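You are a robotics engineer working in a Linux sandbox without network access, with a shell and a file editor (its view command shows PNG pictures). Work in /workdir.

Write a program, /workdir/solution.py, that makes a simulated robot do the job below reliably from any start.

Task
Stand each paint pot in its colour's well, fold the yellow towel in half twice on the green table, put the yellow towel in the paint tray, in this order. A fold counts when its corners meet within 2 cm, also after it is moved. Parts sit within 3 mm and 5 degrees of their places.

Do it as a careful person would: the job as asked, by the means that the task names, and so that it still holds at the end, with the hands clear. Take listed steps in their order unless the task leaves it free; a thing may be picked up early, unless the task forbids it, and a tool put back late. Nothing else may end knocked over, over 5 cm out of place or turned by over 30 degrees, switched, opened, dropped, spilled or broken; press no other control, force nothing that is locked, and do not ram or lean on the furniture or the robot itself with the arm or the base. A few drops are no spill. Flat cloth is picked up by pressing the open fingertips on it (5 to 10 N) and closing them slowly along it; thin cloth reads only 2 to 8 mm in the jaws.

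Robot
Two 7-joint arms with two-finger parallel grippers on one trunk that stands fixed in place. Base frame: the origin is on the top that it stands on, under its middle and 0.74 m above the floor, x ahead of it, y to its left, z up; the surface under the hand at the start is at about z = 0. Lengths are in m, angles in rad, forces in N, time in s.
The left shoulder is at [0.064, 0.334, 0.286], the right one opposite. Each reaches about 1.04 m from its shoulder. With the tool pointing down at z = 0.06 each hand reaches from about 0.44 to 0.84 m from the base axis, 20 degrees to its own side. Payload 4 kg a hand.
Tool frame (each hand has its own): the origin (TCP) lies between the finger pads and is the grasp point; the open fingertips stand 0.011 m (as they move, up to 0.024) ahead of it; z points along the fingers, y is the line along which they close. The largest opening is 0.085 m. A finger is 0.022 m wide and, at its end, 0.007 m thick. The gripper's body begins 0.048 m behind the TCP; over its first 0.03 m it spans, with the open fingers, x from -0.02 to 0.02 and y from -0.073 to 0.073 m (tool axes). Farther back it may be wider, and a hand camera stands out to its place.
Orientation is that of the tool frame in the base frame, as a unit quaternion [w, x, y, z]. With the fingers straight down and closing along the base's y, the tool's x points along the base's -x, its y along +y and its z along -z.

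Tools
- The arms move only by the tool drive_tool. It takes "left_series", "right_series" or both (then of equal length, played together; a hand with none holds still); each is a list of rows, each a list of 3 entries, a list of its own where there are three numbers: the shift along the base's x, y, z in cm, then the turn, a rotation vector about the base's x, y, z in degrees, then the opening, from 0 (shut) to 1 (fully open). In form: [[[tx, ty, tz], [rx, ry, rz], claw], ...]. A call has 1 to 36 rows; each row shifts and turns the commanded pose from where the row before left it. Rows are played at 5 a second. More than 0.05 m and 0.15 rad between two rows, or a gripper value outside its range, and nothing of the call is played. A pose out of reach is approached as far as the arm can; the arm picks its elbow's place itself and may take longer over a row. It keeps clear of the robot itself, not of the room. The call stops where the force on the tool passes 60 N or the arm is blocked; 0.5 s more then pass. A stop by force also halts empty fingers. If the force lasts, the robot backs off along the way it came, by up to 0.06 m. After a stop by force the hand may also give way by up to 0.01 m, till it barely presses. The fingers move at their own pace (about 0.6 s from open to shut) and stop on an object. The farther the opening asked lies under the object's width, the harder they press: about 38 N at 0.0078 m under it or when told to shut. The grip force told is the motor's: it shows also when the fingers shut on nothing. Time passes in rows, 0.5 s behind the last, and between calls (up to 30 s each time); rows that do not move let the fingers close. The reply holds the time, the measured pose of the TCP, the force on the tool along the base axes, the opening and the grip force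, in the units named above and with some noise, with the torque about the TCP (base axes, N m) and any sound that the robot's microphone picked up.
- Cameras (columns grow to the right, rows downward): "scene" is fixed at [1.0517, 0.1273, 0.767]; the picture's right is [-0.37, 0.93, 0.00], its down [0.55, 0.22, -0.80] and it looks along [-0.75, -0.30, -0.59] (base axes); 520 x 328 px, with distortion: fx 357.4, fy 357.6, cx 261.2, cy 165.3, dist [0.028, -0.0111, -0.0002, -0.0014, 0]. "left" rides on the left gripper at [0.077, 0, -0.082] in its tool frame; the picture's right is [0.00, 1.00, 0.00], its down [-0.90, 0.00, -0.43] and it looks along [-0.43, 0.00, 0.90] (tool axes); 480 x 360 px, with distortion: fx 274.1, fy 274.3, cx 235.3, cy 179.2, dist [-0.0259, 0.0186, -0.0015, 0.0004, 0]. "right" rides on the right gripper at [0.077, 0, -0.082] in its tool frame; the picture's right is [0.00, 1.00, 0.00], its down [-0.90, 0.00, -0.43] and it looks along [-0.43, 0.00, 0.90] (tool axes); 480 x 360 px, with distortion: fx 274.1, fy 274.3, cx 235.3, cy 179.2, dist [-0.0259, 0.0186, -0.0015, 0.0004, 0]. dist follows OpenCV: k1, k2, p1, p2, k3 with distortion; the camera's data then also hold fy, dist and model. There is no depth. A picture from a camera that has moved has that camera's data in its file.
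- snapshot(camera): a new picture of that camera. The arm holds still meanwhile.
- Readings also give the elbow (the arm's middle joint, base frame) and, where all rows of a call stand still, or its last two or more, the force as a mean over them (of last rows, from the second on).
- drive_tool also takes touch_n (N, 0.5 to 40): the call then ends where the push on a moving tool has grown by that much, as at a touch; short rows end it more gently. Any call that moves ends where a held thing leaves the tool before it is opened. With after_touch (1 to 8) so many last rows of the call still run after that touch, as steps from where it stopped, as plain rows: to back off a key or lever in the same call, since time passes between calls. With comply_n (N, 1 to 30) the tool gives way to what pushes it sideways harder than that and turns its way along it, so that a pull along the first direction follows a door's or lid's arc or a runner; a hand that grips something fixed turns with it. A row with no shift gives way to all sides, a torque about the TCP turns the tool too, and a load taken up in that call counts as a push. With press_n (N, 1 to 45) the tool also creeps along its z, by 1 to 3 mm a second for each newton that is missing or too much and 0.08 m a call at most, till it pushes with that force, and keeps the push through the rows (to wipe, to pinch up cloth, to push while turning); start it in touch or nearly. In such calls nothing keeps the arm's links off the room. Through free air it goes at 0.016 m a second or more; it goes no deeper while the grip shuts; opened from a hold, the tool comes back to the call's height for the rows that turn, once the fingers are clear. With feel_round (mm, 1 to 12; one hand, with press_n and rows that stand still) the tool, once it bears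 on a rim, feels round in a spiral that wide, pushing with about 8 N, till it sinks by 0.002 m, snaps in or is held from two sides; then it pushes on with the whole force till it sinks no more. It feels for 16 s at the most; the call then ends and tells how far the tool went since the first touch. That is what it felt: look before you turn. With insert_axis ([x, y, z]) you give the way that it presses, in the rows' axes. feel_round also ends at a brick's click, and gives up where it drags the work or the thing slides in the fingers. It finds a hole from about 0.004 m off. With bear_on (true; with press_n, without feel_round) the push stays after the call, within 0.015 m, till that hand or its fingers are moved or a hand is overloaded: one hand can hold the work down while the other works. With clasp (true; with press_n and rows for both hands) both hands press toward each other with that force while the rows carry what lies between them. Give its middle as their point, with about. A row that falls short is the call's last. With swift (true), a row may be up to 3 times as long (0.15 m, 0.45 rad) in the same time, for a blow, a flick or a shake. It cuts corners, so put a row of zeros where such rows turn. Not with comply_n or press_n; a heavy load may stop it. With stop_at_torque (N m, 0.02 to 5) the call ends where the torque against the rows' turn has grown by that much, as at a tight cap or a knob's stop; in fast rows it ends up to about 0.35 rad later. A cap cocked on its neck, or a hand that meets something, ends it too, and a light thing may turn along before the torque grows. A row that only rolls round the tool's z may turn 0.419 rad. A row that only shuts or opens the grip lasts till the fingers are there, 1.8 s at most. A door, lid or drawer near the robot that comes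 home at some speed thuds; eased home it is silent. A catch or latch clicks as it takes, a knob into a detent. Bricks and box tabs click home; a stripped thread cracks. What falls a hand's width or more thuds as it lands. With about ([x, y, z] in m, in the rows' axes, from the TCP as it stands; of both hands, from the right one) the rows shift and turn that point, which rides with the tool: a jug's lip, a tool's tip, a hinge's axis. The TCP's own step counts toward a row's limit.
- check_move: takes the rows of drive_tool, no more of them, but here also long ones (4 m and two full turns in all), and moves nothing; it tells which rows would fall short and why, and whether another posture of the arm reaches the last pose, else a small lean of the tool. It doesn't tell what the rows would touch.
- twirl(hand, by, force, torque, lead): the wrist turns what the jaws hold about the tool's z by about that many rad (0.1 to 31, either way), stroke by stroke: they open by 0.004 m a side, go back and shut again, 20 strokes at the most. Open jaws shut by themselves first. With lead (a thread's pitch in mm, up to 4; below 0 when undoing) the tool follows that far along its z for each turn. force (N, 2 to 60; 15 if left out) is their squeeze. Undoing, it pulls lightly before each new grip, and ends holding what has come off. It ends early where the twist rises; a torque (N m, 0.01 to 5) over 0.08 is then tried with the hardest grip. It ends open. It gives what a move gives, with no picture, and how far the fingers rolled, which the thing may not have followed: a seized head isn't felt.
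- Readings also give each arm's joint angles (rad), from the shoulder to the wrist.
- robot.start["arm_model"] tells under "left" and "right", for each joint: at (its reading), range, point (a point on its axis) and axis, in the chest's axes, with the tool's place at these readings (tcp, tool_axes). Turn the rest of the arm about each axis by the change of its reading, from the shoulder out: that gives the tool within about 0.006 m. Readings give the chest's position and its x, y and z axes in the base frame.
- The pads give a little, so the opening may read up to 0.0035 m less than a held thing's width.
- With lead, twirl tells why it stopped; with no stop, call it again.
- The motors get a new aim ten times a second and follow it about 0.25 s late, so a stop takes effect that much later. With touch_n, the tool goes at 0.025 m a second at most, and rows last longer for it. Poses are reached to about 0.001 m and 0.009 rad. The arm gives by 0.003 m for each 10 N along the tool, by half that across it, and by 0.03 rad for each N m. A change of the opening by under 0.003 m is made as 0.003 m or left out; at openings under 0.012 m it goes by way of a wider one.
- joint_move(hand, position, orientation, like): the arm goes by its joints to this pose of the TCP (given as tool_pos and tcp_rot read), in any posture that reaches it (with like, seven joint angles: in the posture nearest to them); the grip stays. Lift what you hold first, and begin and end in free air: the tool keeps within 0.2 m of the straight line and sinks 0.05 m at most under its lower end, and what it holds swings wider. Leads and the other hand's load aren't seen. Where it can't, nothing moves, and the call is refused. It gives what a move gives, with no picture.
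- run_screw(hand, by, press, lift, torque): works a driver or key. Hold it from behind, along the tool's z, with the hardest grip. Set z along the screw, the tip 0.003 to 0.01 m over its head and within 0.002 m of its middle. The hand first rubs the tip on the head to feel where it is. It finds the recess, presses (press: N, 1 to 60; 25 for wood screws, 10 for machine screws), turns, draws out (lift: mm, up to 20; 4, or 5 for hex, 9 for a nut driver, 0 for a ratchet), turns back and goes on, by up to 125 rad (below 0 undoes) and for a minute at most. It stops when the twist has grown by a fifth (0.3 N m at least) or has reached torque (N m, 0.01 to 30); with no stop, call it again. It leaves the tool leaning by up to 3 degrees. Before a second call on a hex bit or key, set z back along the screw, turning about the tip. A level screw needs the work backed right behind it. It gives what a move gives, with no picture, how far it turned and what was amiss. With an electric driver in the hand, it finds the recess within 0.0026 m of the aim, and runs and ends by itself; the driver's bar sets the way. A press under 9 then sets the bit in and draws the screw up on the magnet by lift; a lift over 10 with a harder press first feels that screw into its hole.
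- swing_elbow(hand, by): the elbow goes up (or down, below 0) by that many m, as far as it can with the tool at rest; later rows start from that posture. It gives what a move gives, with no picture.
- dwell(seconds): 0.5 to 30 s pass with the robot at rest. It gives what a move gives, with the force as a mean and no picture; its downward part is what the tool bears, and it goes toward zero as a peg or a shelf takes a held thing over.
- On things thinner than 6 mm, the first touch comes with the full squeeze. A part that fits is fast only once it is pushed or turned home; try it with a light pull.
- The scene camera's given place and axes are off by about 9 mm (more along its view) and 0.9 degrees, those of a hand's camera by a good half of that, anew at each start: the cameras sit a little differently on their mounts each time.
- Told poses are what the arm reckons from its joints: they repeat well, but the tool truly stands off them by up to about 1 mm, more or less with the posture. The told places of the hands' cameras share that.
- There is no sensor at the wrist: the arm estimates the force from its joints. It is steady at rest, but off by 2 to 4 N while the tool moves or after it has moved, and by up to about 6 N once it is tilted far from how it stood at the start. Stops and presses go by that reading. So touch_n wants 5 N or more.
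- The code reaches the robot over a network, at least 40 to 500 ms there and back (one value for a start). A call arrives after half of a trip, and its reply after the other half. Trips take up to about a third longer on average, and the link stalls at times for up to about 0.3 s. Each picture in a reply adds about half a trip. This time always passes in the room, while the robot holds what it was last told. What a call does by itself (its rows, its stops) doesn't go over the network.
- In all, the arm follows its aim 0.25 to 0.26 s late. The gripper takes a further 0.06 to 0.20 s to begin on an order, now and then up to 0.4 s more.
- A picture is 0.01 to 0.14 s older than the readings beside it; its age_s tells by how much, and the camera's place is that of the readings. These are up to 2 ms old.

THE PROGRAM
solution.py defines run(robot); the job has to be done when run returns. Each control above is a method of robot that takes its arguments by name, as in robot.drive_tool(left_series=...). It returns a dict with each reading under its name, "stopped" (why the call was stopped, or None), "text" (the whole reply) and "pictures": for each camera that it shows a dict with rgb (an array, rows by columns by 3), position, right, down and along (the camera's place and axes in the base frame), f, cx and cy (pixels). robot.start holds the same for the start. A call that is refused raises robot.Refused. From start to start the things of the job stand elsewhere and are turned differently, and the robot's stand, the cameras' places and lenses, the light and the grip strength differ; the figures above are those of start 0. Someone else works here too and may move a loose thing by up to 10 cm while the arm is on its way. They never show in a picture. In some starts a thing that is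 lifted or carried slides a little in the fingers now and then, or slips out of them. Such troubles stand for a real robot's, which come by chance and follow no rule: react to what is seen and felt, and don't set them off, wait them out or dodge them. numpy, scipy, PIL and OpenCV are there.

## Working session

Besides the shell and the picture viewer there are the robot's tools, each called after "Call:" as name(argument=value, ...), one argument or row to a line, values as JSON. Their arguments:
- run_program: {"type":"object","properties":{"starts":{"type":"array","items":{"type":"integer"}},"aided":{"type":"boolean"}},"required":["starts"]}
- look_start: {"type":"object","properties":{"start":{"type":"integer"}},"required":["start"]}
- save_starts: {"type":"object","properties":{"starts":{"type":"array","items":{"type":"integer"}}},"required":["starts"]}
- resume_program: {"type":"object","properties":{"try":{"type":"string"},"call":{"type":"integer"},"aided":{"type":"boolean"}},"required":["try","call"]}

Start 0 reads:
clock: 0.0
left_tool_pos: [0.374, -0.0403, 0.2483]
left_tcp_rot: [0.0, 0.001, 1.0, 0.0]
left_force: [0.0, 0.0, 0.0]
left_wrist_torque: [0.0, 0.0, 0.0]
left_finger_gap: 0.0851
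left_finger_force: 0.0
left_joint angles: [0.824, 0.468, -0.063, 1.442, 0.03, 1.234, 2.253]
left_elbow: [0.192, 0.195, 0.6621]
right_tool_pos: [0.1687, -0.6628, 0.347]
right_tcp_rot: [0.0, 0.0, 1.0, 0.0]
right_force: [0.0, 0.0, 0.0]
right_wrist_torque: [0.0, 0.0, 0.0]
right_finger_gap: 0.0851
right_finger_force: 0.1
right_joint angles: [-0.799, 0.089, 0.513, 1.644, -0.045, 1.417, -1.826]
right_elbow: [0.084, -0.3641, 0.705]
chest position: [-0.0001, 0.0, 0.2859]
chest axes: [[1.0, -0.0002, 0.0], [0.0002, 1.0, 0.0], [0.0, 0.0, 1.0]]
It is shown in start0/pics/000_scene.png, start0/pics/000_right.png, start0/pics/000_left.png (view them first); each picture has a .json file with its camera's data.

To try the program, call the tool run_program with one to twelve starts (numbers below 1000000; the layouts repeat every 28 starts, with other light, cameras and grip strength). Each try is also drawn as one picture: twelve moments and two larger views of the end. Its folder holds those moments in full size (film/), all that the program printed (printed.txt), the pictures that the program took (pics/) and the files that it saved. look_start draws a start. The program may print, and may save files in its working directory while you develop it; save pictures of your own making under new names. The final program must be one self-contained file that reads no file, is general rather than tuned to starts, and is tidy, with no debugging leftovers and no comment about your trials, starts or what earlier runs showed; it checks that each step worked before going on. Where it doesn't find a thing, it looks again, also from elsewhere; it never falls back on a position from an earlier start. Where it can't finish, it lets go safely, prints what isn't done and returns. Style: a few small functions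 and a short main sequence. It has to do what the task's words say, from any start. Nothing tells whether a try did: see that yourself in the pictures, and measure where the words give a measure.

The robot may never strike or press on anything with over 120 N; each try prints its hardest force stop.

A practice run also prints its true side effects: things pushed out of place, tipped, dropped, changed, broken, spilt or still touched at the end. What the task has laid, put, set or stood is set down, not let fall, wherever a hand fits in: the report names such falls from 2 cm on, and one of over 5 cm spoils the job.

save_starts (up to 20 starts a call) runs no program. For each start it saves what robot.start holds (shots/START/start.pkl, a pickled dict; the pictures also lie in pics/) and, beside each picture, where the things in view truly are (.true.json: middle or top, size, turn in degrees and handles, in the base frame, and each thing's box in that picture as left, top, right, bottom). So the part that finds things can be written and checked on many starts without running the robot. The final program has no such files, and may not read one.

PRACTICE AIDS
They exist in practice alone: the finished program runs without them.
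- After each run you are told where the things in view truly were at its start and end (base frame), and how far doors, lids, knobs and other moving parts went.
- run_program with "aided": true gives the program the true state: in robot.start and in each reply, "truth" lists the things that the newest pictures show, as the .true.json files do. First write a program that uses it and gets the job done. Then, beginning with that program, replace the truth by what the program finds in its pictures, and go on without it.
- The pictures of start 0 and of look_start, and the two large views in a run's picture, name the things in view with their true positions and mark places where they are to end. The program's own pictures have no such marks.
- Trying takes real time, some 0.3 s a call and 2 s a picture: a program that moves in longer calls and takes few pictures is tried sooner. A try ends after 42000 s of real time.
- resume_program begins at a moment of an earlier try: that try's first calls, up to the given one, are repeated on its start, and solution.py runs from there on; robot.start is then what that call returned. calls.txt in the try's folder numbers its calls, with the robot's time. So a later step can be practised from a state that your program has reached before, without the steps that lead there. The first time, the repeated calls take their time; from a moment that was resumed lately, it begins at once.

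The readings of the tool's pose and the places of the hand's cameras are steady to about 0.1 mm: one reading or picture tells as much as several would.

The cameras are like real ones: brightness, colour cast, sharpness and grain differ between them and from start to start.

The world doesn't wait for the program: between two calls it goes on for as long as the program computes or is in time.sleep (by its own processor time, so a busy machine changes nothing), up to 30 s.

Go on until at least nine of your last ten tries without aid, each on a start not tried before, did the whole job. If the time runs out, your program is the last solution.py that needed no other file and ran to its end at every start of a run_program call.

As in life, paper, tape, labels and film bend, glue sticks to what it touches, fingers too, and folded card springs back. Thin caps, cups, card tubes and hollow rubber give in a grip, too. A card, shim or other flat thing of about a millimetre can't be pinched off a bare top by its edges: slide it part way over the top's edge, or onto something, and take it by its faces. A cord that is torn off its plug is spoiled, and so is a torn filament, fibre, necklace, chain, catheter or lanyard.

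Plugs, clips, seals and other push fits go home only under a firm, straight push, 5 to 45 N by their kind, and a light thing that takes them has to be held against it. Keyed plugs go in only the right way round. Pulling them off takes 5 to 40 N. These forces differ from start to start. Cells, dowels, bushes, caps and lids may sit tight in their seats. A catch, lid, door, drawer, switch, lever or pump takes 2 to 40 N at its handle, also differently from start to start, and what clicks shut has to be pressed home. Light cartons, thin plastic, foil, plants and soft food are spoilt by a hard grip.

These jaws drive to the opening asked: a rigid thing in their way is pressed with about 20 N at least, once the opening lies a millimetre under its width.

```bash
cd /workdir; ls -laR . | head -50; cat start0/pics/*.json; nproc; free -g; python3 -c "import cv2, scipy, numpy; print(cv2.__version__, scipy.__version__, numpy.__version__)"
```

```text
.:
total 16
drwxr-xr-x  4 agent agent 4096 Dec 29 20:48 .
drwxr-xr-x 22 root  root  4096 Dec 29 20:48 ..
drwxr-xr-x  2 agent agent 4096 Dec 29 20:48 pics
drwxr-xr-x  3 agent agent 4096 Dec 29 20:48 start0

./pics:
total 8
drwxr-xr-x 2 agent agent 4096 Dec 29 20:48 .
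drwxr-xr-x 4 agent agent 4096 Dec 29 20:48 ..

./start0:
total 12
drwxr-xr-x 3 agent agent 4096 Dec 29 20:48 .
drwxr-xr-x 4 agent agent 4096 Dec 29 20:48 ..
drwxr-xr-x 2 agent agent 4096 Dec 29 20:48 pics

./start0/pics:
total 772
drwxr-xr-x 2 agent agent   4096 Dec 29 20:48 .
drwxr-xr-x 3 agent agent   4096 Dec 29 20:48 ..
-rw-r--r-- 1 agent agent    275 Jan  1  1970 000_left.json
-rw-r--r-- 1 agent agent 259148 Jan  1  1970 000_left.png
-rw-r--r-- 1 agent agent    272 Jan  1  1970 000_right.json
-rw-r--r-- 1 agent agent 259047 Jan  1  1970 000_right.png
-rw-r--r-- 1 agent agent    274 Jan  1  1970 000_scene.json
-rw-r--r-- 1 agent agent 241775 Jan  1  1970 000_scene.png
{"position": [0.2968, -0.0396, 0.3308], "right": [0.002, 1.0, 0.0009], "down": [0.9027, -0.0022, 0.4302], "along": [0.4303, -0.0001, -0.9027], "f": 274.1, "cx": 235.3, "cy": 179.2, "fy": 274.3, "dist": [-0.0259, 0.0186, -0.0015, 0.0004, 0], "model": "radial", "age_s": 0.037}{"position": [0.0927, -0.662, 0.4283], "right": [0.0007, 1.0, 0.0], "down": [0.9025, -0.0006, 0.4305], "along": [0.4305, -0.0004, -0.9025], "f": 274.1, "cx": 235.3, "cy": 179.2, "fy": 274.3, "dist": [-0.0259, 0.0186, -0.0015, 0.0004, 0], "model": "radial", "age_s": 0.025}{"position": [1.0517, 0.1273, 0.767], "right": [-0.369, 0.9294, 0.0], "down": [0.5521, 0.2192, -0.8045], "along": [-0.7477, -0.2969, -0.594], "f": 357.4, "cx": 261.2, "cy": 165.3, "fy": 357.6, "dist": [0.028, -0.0111, -0.0002, -0.0014, 0], "model": "radial", "age_s": 0.048}2
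               total        used        free      shared  buff/cache   available
Mem:               3           0           3           0           0           3
Swap:              0           0           0
4.12.0 1.16.1 2.3.5
```

View /workdir/start0/pics/000_scene.png

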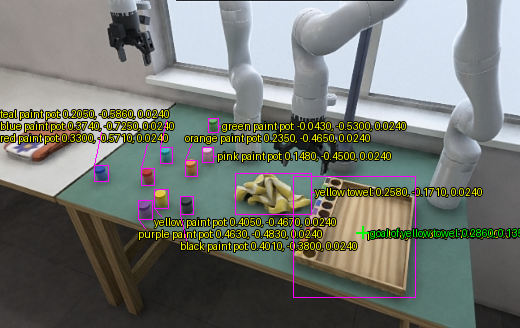

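View /workdir/start0/pics/000_left.png

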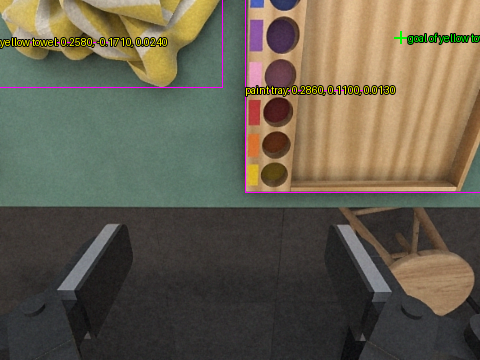

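View /workdir/start0/pics/000_right.png

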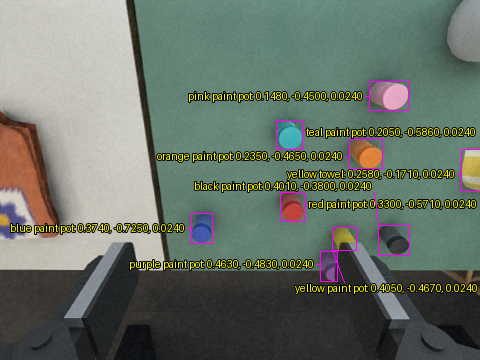

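Call:
save_starts(
  starts=[0,1,2,3,4,5,6,7,8,9,10,11,12,13,14,15,16,17,18,19],
)

```text
shots/0: start.pkl, pics/000_scene.true.json, pics/000_right.true.json, pics/000_left.true.json
shots/1: start.pkl, pics/000_scene.true.json, pics/000_right.true.json, pics/000_left.true.json
shots/2: start.pkl, pics/000_scene.true.json, pics/000_right.true.json, pics/000_left.true.json
shots/3: start.pkl, pics/000_scene.true.json, pics/000_right.true.json, pics/000_left.true.json
shots/4: start.pkl, pics/000_scene.true.json, pics/000_right.true.json, pics/000_left.true.json
shots/5: start.pkl, pics/000_scene.true.json, pics/000_right.true.json, pics/000_left.true.json
shots/6: start.pkl, pics/000_scene.true.json, pics/000_right.true.json, pics/000_left.true.json
shots/7: start.pkl, pics/000_scene.true.json, pics/000_right.true.json, pics/000_left.true.json
shots/8: start.pkl, pics/000_scene.true.json, pics/000_right.true.json, pics/000_left.true.json
shots/9: start.pkl, pics/000_scene.true.json, pics/000_right.true.json, pics/000_left.true.json
shots/10: start.pkl, pics/000_scene.true.json, pics/000_right.true.json, pics/000_left.true.json
shots/11: start.pkl, pics/000_scene.true.json, pics/000_right.true.json, pics/000_left.true.json
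shots/12: start.pkl, pics/000_scene.true.json, pics/000_right.true.json, pics/000_left.true.json
shots/13: start.pkl, pics/000_scene.true.json, pics/000_right.true.json, pics/000_left.true.json
shots/14: start.pkl, pics/000_scene.true.json, pics/000_right.true.json, pics/000_left.true.json
shots/15: start.pkl, pics/000_scene.true.json, pics/000_right.true.json, pics/000_left.true.json
shots/16: start.pkl, pics/000_scene.true.json, pics/000_right.true.json, pics/000_left.true.json
shots/17: start.pkl, pics/000_scene.true.json, pics/000_right.true.json, pics/000_left.true.json
shots/18: start.pkl, pics/000_scene.true.json, pics/000_right.true.json, pics/000_left.true.json
shots/19: start.pkl, pics/000_scene.true.json, pics/000_right.true.json, pics/000_left.true.json
```

Call:
save_starts(
  starts=[20,21,22,23,24,25,26,27],
)

```text
shots/20: start.pkl, pics/000_scene.true.json, pics/000_right.true.json, pics/000_left.true.json
shots/21: start.pkl, pics/000_scene.true.json, pics/000_right.true.json, pics/000_left.true.json
shots/22: start.pkl, pics/000_scene.true.json, pics/000_right.true.json, pics/000_left.true.json
shots/23: start.pkl, pics/000_scene.true.json, pics/000_right.true.json, pics/000_left.true.json
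shots/24: start.pkl, pics/000_scene.true.json, pics/000_right.true.json, pics/000_left.true.json
shots/25: start.pkl, pics/000_scene.true.json, pics/000_right.true.json, pics/000_left.true.json
shots/26: start.pkl, pics/000_scene.true.json, pics/000_right.true.json, pics/000_left.true.json
shots/27: start.pkl, pics/000_scene.true.json, pics/000_right.true.json, pics/000_left.true.json
```

```bash
cd /workdir; ls -R shots/0; for c in scene left right; do cat shots/0/pics/000_$c.true.json; echo; done; python3 -c "
import pickle
s=pickle.load(open('shots/0/start.pkl','rb'))
for k,v in s.items():
    if k=='pictures':
        for c,p in v.items(): print(c,{a:(b if a!='rgb' else b.shape) for a,b in p.items()})
    else: print(k,repr(v))
"
```

```text
shots/0:
pics
start.pkl

shots/0/pics:
000_left.json
000_left.png
000_left.true.json
000_right.json
000_right.png
000_right.true.json
000_scene.json
000_scene.png
000_scene.true.json
{"time_s": 0.0, "things": [{"name": "yellow paint pot", "centre": [0.405, -0.467, 0.024], "size": [0.034, 0.034, 0.047], "yaw": -103.0, "tilt": 0, "foot_top_z": [0.0, 0.047], "box": [154, 189, 168, 208]}, {"name": "orange paint pot", "centre": [0.235, -0.465, 0.024], "size": [0.034, 0.034, 0.047], "yaw": 100.0, "tilt": 0, "foot_top_z": [0.0, 0.047], "box": [185, 160, 197, 176]}, {"name": "red paint pot", "centre": [0.33, -0.571, 0.024], "size": [0.034, 0.034, 0.047], "yaw": -37.0, "tilt": 0, "foot_top_z": [0.0, 0.047], "box": [141, 168, 154, 185]}, {"name": "pink paint pot", "centre": [0.148, -0.45, 0.024], "size": [0.034, 0.034, 0.047], "yaw": -28.0, "tilt": 0, "foot_top_z": [0.0, 0.047], "box": [202, 147, 213, 162]}, {"name": "purple paint pot", "centre": [0.463, -0.483, 0.024], "size": [0.034, 0.034, 0.047], "yaw": -162.0, "tilt": 0, "foot_top_z":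 [0.0, 0.047], "box": [138, 200, 152, 219]}, {"name": "blue paint pot", "centre": [0.374, -0.725, 0.024], "size": [0.034, 0.034, 0.047], "yaw": 22.0, "tilt": 0, "foot_top_z": [0.0, 0.047], "box": [94, 165, 108, 181]}, {"name": "teal paint pot", "centre": [0.205, -0.586, 0.024], "size": [0.034, 0.034, 0.047], "yaw": 17.0, "tilt": 0, "foot_top_z": [0.0, 0.047], "box": [160, 147, 172, 163]}, {"name": "green paint pot", "centre": [-0.043, -0.53, 0.024], "size": [0.034, 0.034, 0.047], "yaw": 102.0, "tilt": 0, "foot_top_z": [0.0, 0.047], "box": [208, 118, 218, 132]}, {"name": "black paint pot", "centre": [0.401, -0.38, 0.024], "size": [0.034, 0.034, 0.047], "yaw": -54.0, "tilt": 0, "foot_top_z": [0.0, 0.047], "box": [180, 196, 193, 214]}, {"name": "yellow towel", "centre": [0.258, -0.171, 0.024], "corners": [[0.334, -0.115, 0.027], [0.235, -0.043, 0.001], [0.139, -0.228, 0.001], [0.269, -0.284, 0.001]], "top_z": 0.087, "own_corners": [[0.239, -0.29, 0.001], [0.306, -0.167, 0.001], [0.224, -0.055, 0.001], [0.139, -0.228, 0.001]], "lies_open": 0.23, "box": [235, 173, 311, 214]}, {"name": "green table", "top": [0.151, -0.2, 0.0], "size": [1.18, 0.68], "yaw": -90.0}, {"name": "paint tray", "top": [0.286, 0.135, 0.005], "size": [0.21, 0.338], "yaw": 90.0}, {"name": "paint tray", "centre": [0.286, 0.11, 0.013], "size": [0.272, 0.35, 0.026], "yaw": 90.0, "tilt": 0, "foot_top_z": [0.0, 0.026], "box": [293, 176, 415, 297]}]}
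{"time_s": 0.0, "things": [{"name": "yellow paint pot", "centre": [0.405, -0.467, 0.024], "size": [0.034, 0.034, 0.047], "yaw": -103.0, "tilt": 0, "foot_top_z": [0.0, 0.047]}, {"name": "orange paint pot", "centre": [0.235, -0.465, 0.024], "size": [0.034, 0.034, 0.047], "yaw": 100.0, "tilt": 0, "foot_top_z": [0.0, 0.047]}, {"name": "red paint pot", "centre": [0.33, -0.571, 0.024], "size": [0.034, 0.034, 0.047], "yaw": -37.0, "tilt": 0, "foot_top_z": [0.0, 0.047]}, {"name": "pink paint pot", "centre": [0.148, -0.45, 0.024], "size": [0.034, 0.034, 0.047], "yaw": -28.0, "tilt": 0, "foot_top_z": [0.0, 0.047]}, {"name": "purple paint pot", "centre": [0.463, -0.483, 0.024], "size": [0.034, 0.034, 0.047], "yaw": -162.0, "tilt": 0, "foot_top_z": [0.0, 0.047]}, {"name": "blue paint pot", "centre": [0.374, -0.725, 0.024], "size": [0.034, 0.034, 0.047], "yaw": 22.0, "tilt": 0, "foot_top_z": [0.0, 0.047]}, {"name": "teal paint pot", "centre": [0.205, -0.586, 0.024], "size": [0.034, 0.034, 0.047], "yaw": 17.0, "tilt": 0, "foot_top_z": [0.0, 0.047]}, {"name": "green paint pot", "centre": [-0.043, -0.53, 0.024], "size": [0.034, 0.034, 0.047], "yaw": 102.0, "tilt": 0, "foot_top_z": [0.0, 0.047]}, {"name": "black paint pot", "centre": [0.401, -0.38, 0.024], "size": [0.034, 0.034, 0.047], "yaw": -54.0, "tilt": 0, "foot_top_z": [0.0, 0.047]}, {"name": "yellow towel", "centre": [0.258, -0.171, 0.024], "corners": [[0.334, -0.115, 0.027], [0.235, -0.043, 0.001], [0.139, -0.228, 0.001], [0.269, -0.284, 0.001]], "top_z": 0.087, "own_corners": [[0.239, -0.29, 0.001], [0.306, -0.167, 0.001], [0.224, -0.055, 0.001], [0.139, -0.228, 0.001]], "lies_open": 0.23, "box": [-8, -6, 222, 87]}, {"name": "green table", "top": [0.151, -0.2, 0.0], "size": [1.18, 0.68], "yaw": -90.0}, {"name": "paint tray", "top":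 [0.286, 0.135, 0.005], "size": [0.21, 0.338], "yaw": 90.0}, {"name": "paint tray", "centre": [0.286, 0.11, 0.013], "size": [0.272, 0.35, 0.026], "yaw": 90.0, "tilt": 0, "foot_top_z": [0.0, 0.026], "box": [245, -6, 483, 192]}]}
{"time_s": 0.0, "things": [{"name": "yellow paint pot", "centre": [0.405, -0.467, 0.024], "size": [0.034, 0.034, 0.047], "yaw": -103.0, "tilt": 0, "foot_top_z": [0.0, 0.047], "box": [332, 227, 356, 250]}, {"name": "orange paint pot", "centre": [0.235, -0.465, 0.024], "size": [0.034, 0.034, 0.047], "yaw": 100.0, "tilt": 0, "foot_top_z": [0.0, 0.047], "box": [349, 139, 382, 168]}, {"name": "red paint pot", "centre": [0.33, -0.571, 0.024], "size": [0.034, 0.034, 0.047], "yaw": -37.0, "tilt": 0, "foot_top_z": [0.0, 0.047], "box": [280, 192, 304, 221]}, {"name": "pink paint pot", "centre": [0.148, -0.45, 0.024], "size": [0.034, 0.034, 0.047], "yaw": -28.0, "tilt": 0, "foot_top_z": [0.0, 0.047], "box": [369, 81, 408, 110]}, {"name": "purple paint pot", "centre": [0.463, -0.483, 0.024], "size": [0.034, 0.034, 0.047], "yaw": -162.0, "tilt": 0, "foot_top_z": [0.0, 0.047], "box": [320, 251, 337, 281]}, {"name": "blue paint pot", "centre": [0.374, -0.725, 0.024], "size": [0.034, 0.034, 0.047], "yaw": 22.0, "tilt": 0, "foot_top_z": [0.0, 0.047], "box": [191, 213, 212, 243]}, {"name": "teal paint pot", "centre": [0.205, -0.586, 0.024], "size": [0.034, 0.034, 0.047], "yaw": 17.0, "tilt": 0, "foot_top_z": [0.0, 0.047], "box": [276, 120, 302, 149]}, {"name": "green paint pot", "centre": [-0.043, -0.53, 0.024], "size": [0.034, 0.034, 0.047], "yaw": 102.0, "tilt": 0, "foot_top_z": [0.0, 0.047]}, {"name": "black paint pot", "centre": [0.401, -0.38, 0.024], "size": [0.034, 0.034, 0.047], "yaw": -54.0, "tilt": 0, "foot_top_z": [0.0, 0.047], "box": [378, 225, 409, 255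]}, {"name": "yellow towel", "centre": [0.258, -0.171, 0.024], "corners": [[0.334, -0.115, 0.027], [0.235, -0.043, 0.001], [0.139, -0.228, 0.001], [0.269, -0.284, 0.001]], "top_z": 0.087, "own_corners": [[0.239, -0.29, 0.001], [0.306, -0.167, 0.001], [0.224, -0.055, 0.001], [0.139, -0.228, 0.001]], "lies_open": 0.23, "box": [461, 149, 481, 191]}, {"name": "green table", "top": [0.151, -0.2, 0.0], "size": [1.18, 0.68], "yaw": -90.0}, {"name": "paint tray", "top": [0.286, 0.135, 0.005], "size": [0.21, 0.338], "yaw": 90.0}, {"name": "paint tray", "centre": [0.286, 0.11, 0.013], "size": [0.272, 0.35, 0.026], "yaw": 90.0, "tilt": 0, "foot_top_z": [0.0, 0.026]}]}
stopped None
text 'clock: 0.0\nleft_tool_pos: [0.374, -0.0403, 0.2483]\nleft_tcp_rot: [0.0, 0.001, 1.0, 0.0]\nleft_force: [0.0, 0.0, 0.0]\nleft_wrist_torque: [0.0, 0.0, 0.0]\nleft_finger_gap: 0.0851\nleft_finger_force: 0.0\nleft_joint angles: [0.824, 0.468, -0.063, 1.442, 0.03, 1.234, 2.253]\nleft_elbow: [0.192, 0.195, 0.6621]\nright_tool_pos: [0.1687, -0.6628, 0.347]\nright_tcp_rot: [0.0, 0.0, 1.0, 0.0]\nright_force: [0.0, 0.0, 0.0]\nright_wrist_torque: [0.0, 0.0, 0.0]\nright_finger_gap: 0.0851\nright_finger_force: 0.1\nright_joint angles: [-0.799, 0.089, 0.513, 1.644, -0.045, 1.417, -1.826]\nright_elbow: [0.084, -0.3641, 0.705]\nchest position: [-0.0001, 0.0, 0.2859]\nchest axes: [[1.0, -0.0002, 0.0], [0.0002, 1.0, 0.0], [0.0, 0.0, 1.0]]'
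clock 0.0
left_tool_pos [0.374, -0.0403, 0.2483]
left_tcp_rot [0.0, 0.001, 1.0, 0.0]
left_force [0.0, 0.0, 0.0]
left_wrist_torque [0.0, 0.0, 0.0]
left_finger_gap 0.0851
left_finger_force 0.0
left_joint angles [0.824, 0.468, -0.063, 1.442, 0.03, 1.234, 2.253]
left_elbow [0.192, 0.195, 0.6621]
right_tool_pos [0.1687, -0.6628, 0.347]
right_tcp_rot [0.0, 0.0, 1.0, 0.0]
right_force [0.0, 0.0, 0.0]
right_wrist_torque [0.0, 0.0, 0.0]
right_finger_gap 0.0851
right_finger_force 0.1
right_joint angles [-0.799, 0.089, 0.513, 1.644, -0.045, 1.417, -1.826]
right_elbow [0.084, -0.3641, 0.705]
chest position [-0.0001, 0.0, 0.2859]
chest axes [[1.0, -0.0002, 0.0], [0.0002, 1.0, 0.0], [0.0, 0.0, 1.0]]
scene {'position': array([1.0517, 0.1273, 0.767 ]), 'right': array([-0.369 ,  0.9294,  0.    ]), 'down': array([ 0.5521,  0.2192, -0.8045]), 'along': array([-0.7477, -0.2969, -0.594 ]), 'f': 357.4, 'cx': 261.2, 'cy': 165.3, 'fy': 357.6, 'dist': array([ 0.028 , -0.0111, -0.0002, -0.0014,  0.    ]), 'model': 'radial', 'age_s': 0.048, 'rgb': (328, 520, 3)}
right {'position': array([ 0.0927, -0.662 ,  0.4283]), 'right': array([7.e-04, 1.e+00, 0.e+00]), 'down': array([ 9.025e-01, -6.000e-04,  4.305e-01]), 'along': array([ 4.305e-01, -4.000e-04, -9.025e-01]), 'f': 274.1, 'cx': 235.3, 'cy': 179.2, 'fy': 274.3, 'dist': array([-0.0259,  0.0186, -0.0015,  0.0004,  0.    ]), 'model': 'radial', 'age_s': 0.025, 'rgb': (360, 480, 3)}
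left {'position': array([ 0.2968, -0.0396,  0.3308]), 'right': array([2.e-03, 1.e+00, 9.e-04]), 'down': array([ 0.9027, -0.0022,  0.4302]), 'along': array([ 4.303e-01, -1.000e-04, -9.027e-01]), 'f': 274.1, 'cx': 235.3, 'cy': 179.2, 'fy': 274.3, 'dist': array([-0.0259,  0.0186, -0.0015,  0.0004,  0.    ]), 'model': 'radial', 'age_s': 0.037, 'rgb': (360, 480, 3)}
arm_model {'left': {'at': [0.82432, 0.4674, -0.06283, 1.44129, 0.03002, 1.2343, 2.25252], 'range': [[-3.05433, 3.05433], [-2.19911, 2.19911], [-3.05433, 3.05433], [0.03491, 2.53073], [-3.05433, 3.05433], [-2.04204, 2.04204], [-3.05433, 3.05433]], 'point': [[0.06, 0.33, -0.1283], [0.0639, 0.3337, 0.0], [0.133, 0.2684, 0.1878], [0.1925, 0.1948, 0.3758], [0.3113, 0.0378, 0.3071], [0.3741, -0.04, 0.2721], [0.3739, -0.0401, 0.1046]], 'axis': [[0.0, 0.0, -1.0], [0.7341, 0.6791, 0.0], [0.306, -0.3308, 0.8927], [0.7707, 0.6366, -0.0283], [0.5938, -0.7336, -0.3306], [0.7773, 0.6291, 0.0001], [-0.0002, 0.0004, -1.0]], 'slides': [False, False, False, False, False, False, False], 'tcp': [0.3739, -0.04, -0.0374], 'tool_axes': [[-1.0, 0.0013, 0.0002], [0.0013, 1.0, 0.0004], [-0.0002, 0.0004, -1.0]]}, 'right': {'at': [-0.79849, 0.08988, 0.51313, 1.6448, -0.04451, 1.41808, -1.82492], 'range': [[-3.05433, 3.05433], [-2.19911, 2.19911], [-3.05433, 3.05433], [0.03491, 2.53073], [-3.05433, 3.05433], [-2.04204, 2.04204], [-3.05433, 3.05433]], 'point': [[0.06, -0.33, -0.1283], [0.0561, -0.3337, 0.0], [0.0648, -0.3517, 0.2096], [0.0841, -0.3636, 0.4188], [0.142, -0.5614, 0.3869], [0.1685, -0.6627, 0.3709], [0.1687, -0.6627, 0.2034]], 'axis': [[0.0, 0.0, 1.0], [0.7163, 0.6977, 0.0], [-0.0626, 0.0643, -0.996], [0.9652, 0.2577, -0.044], [-0.2485, 0.9567, 0.1516], [0.9679, 0.2514, 0.0], [-0.0001, 0.0006, 1.0]], 'slides': [False, False, False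, False, False, False, False], 'tcp': [0.1687, -0.6628, 0.0614], 'tool_axes': [[-1.0, 0.0, -0.0001], [0.0, 1.0, -0.0006], [0.0001, -0.0006, -1.0]]}}
```

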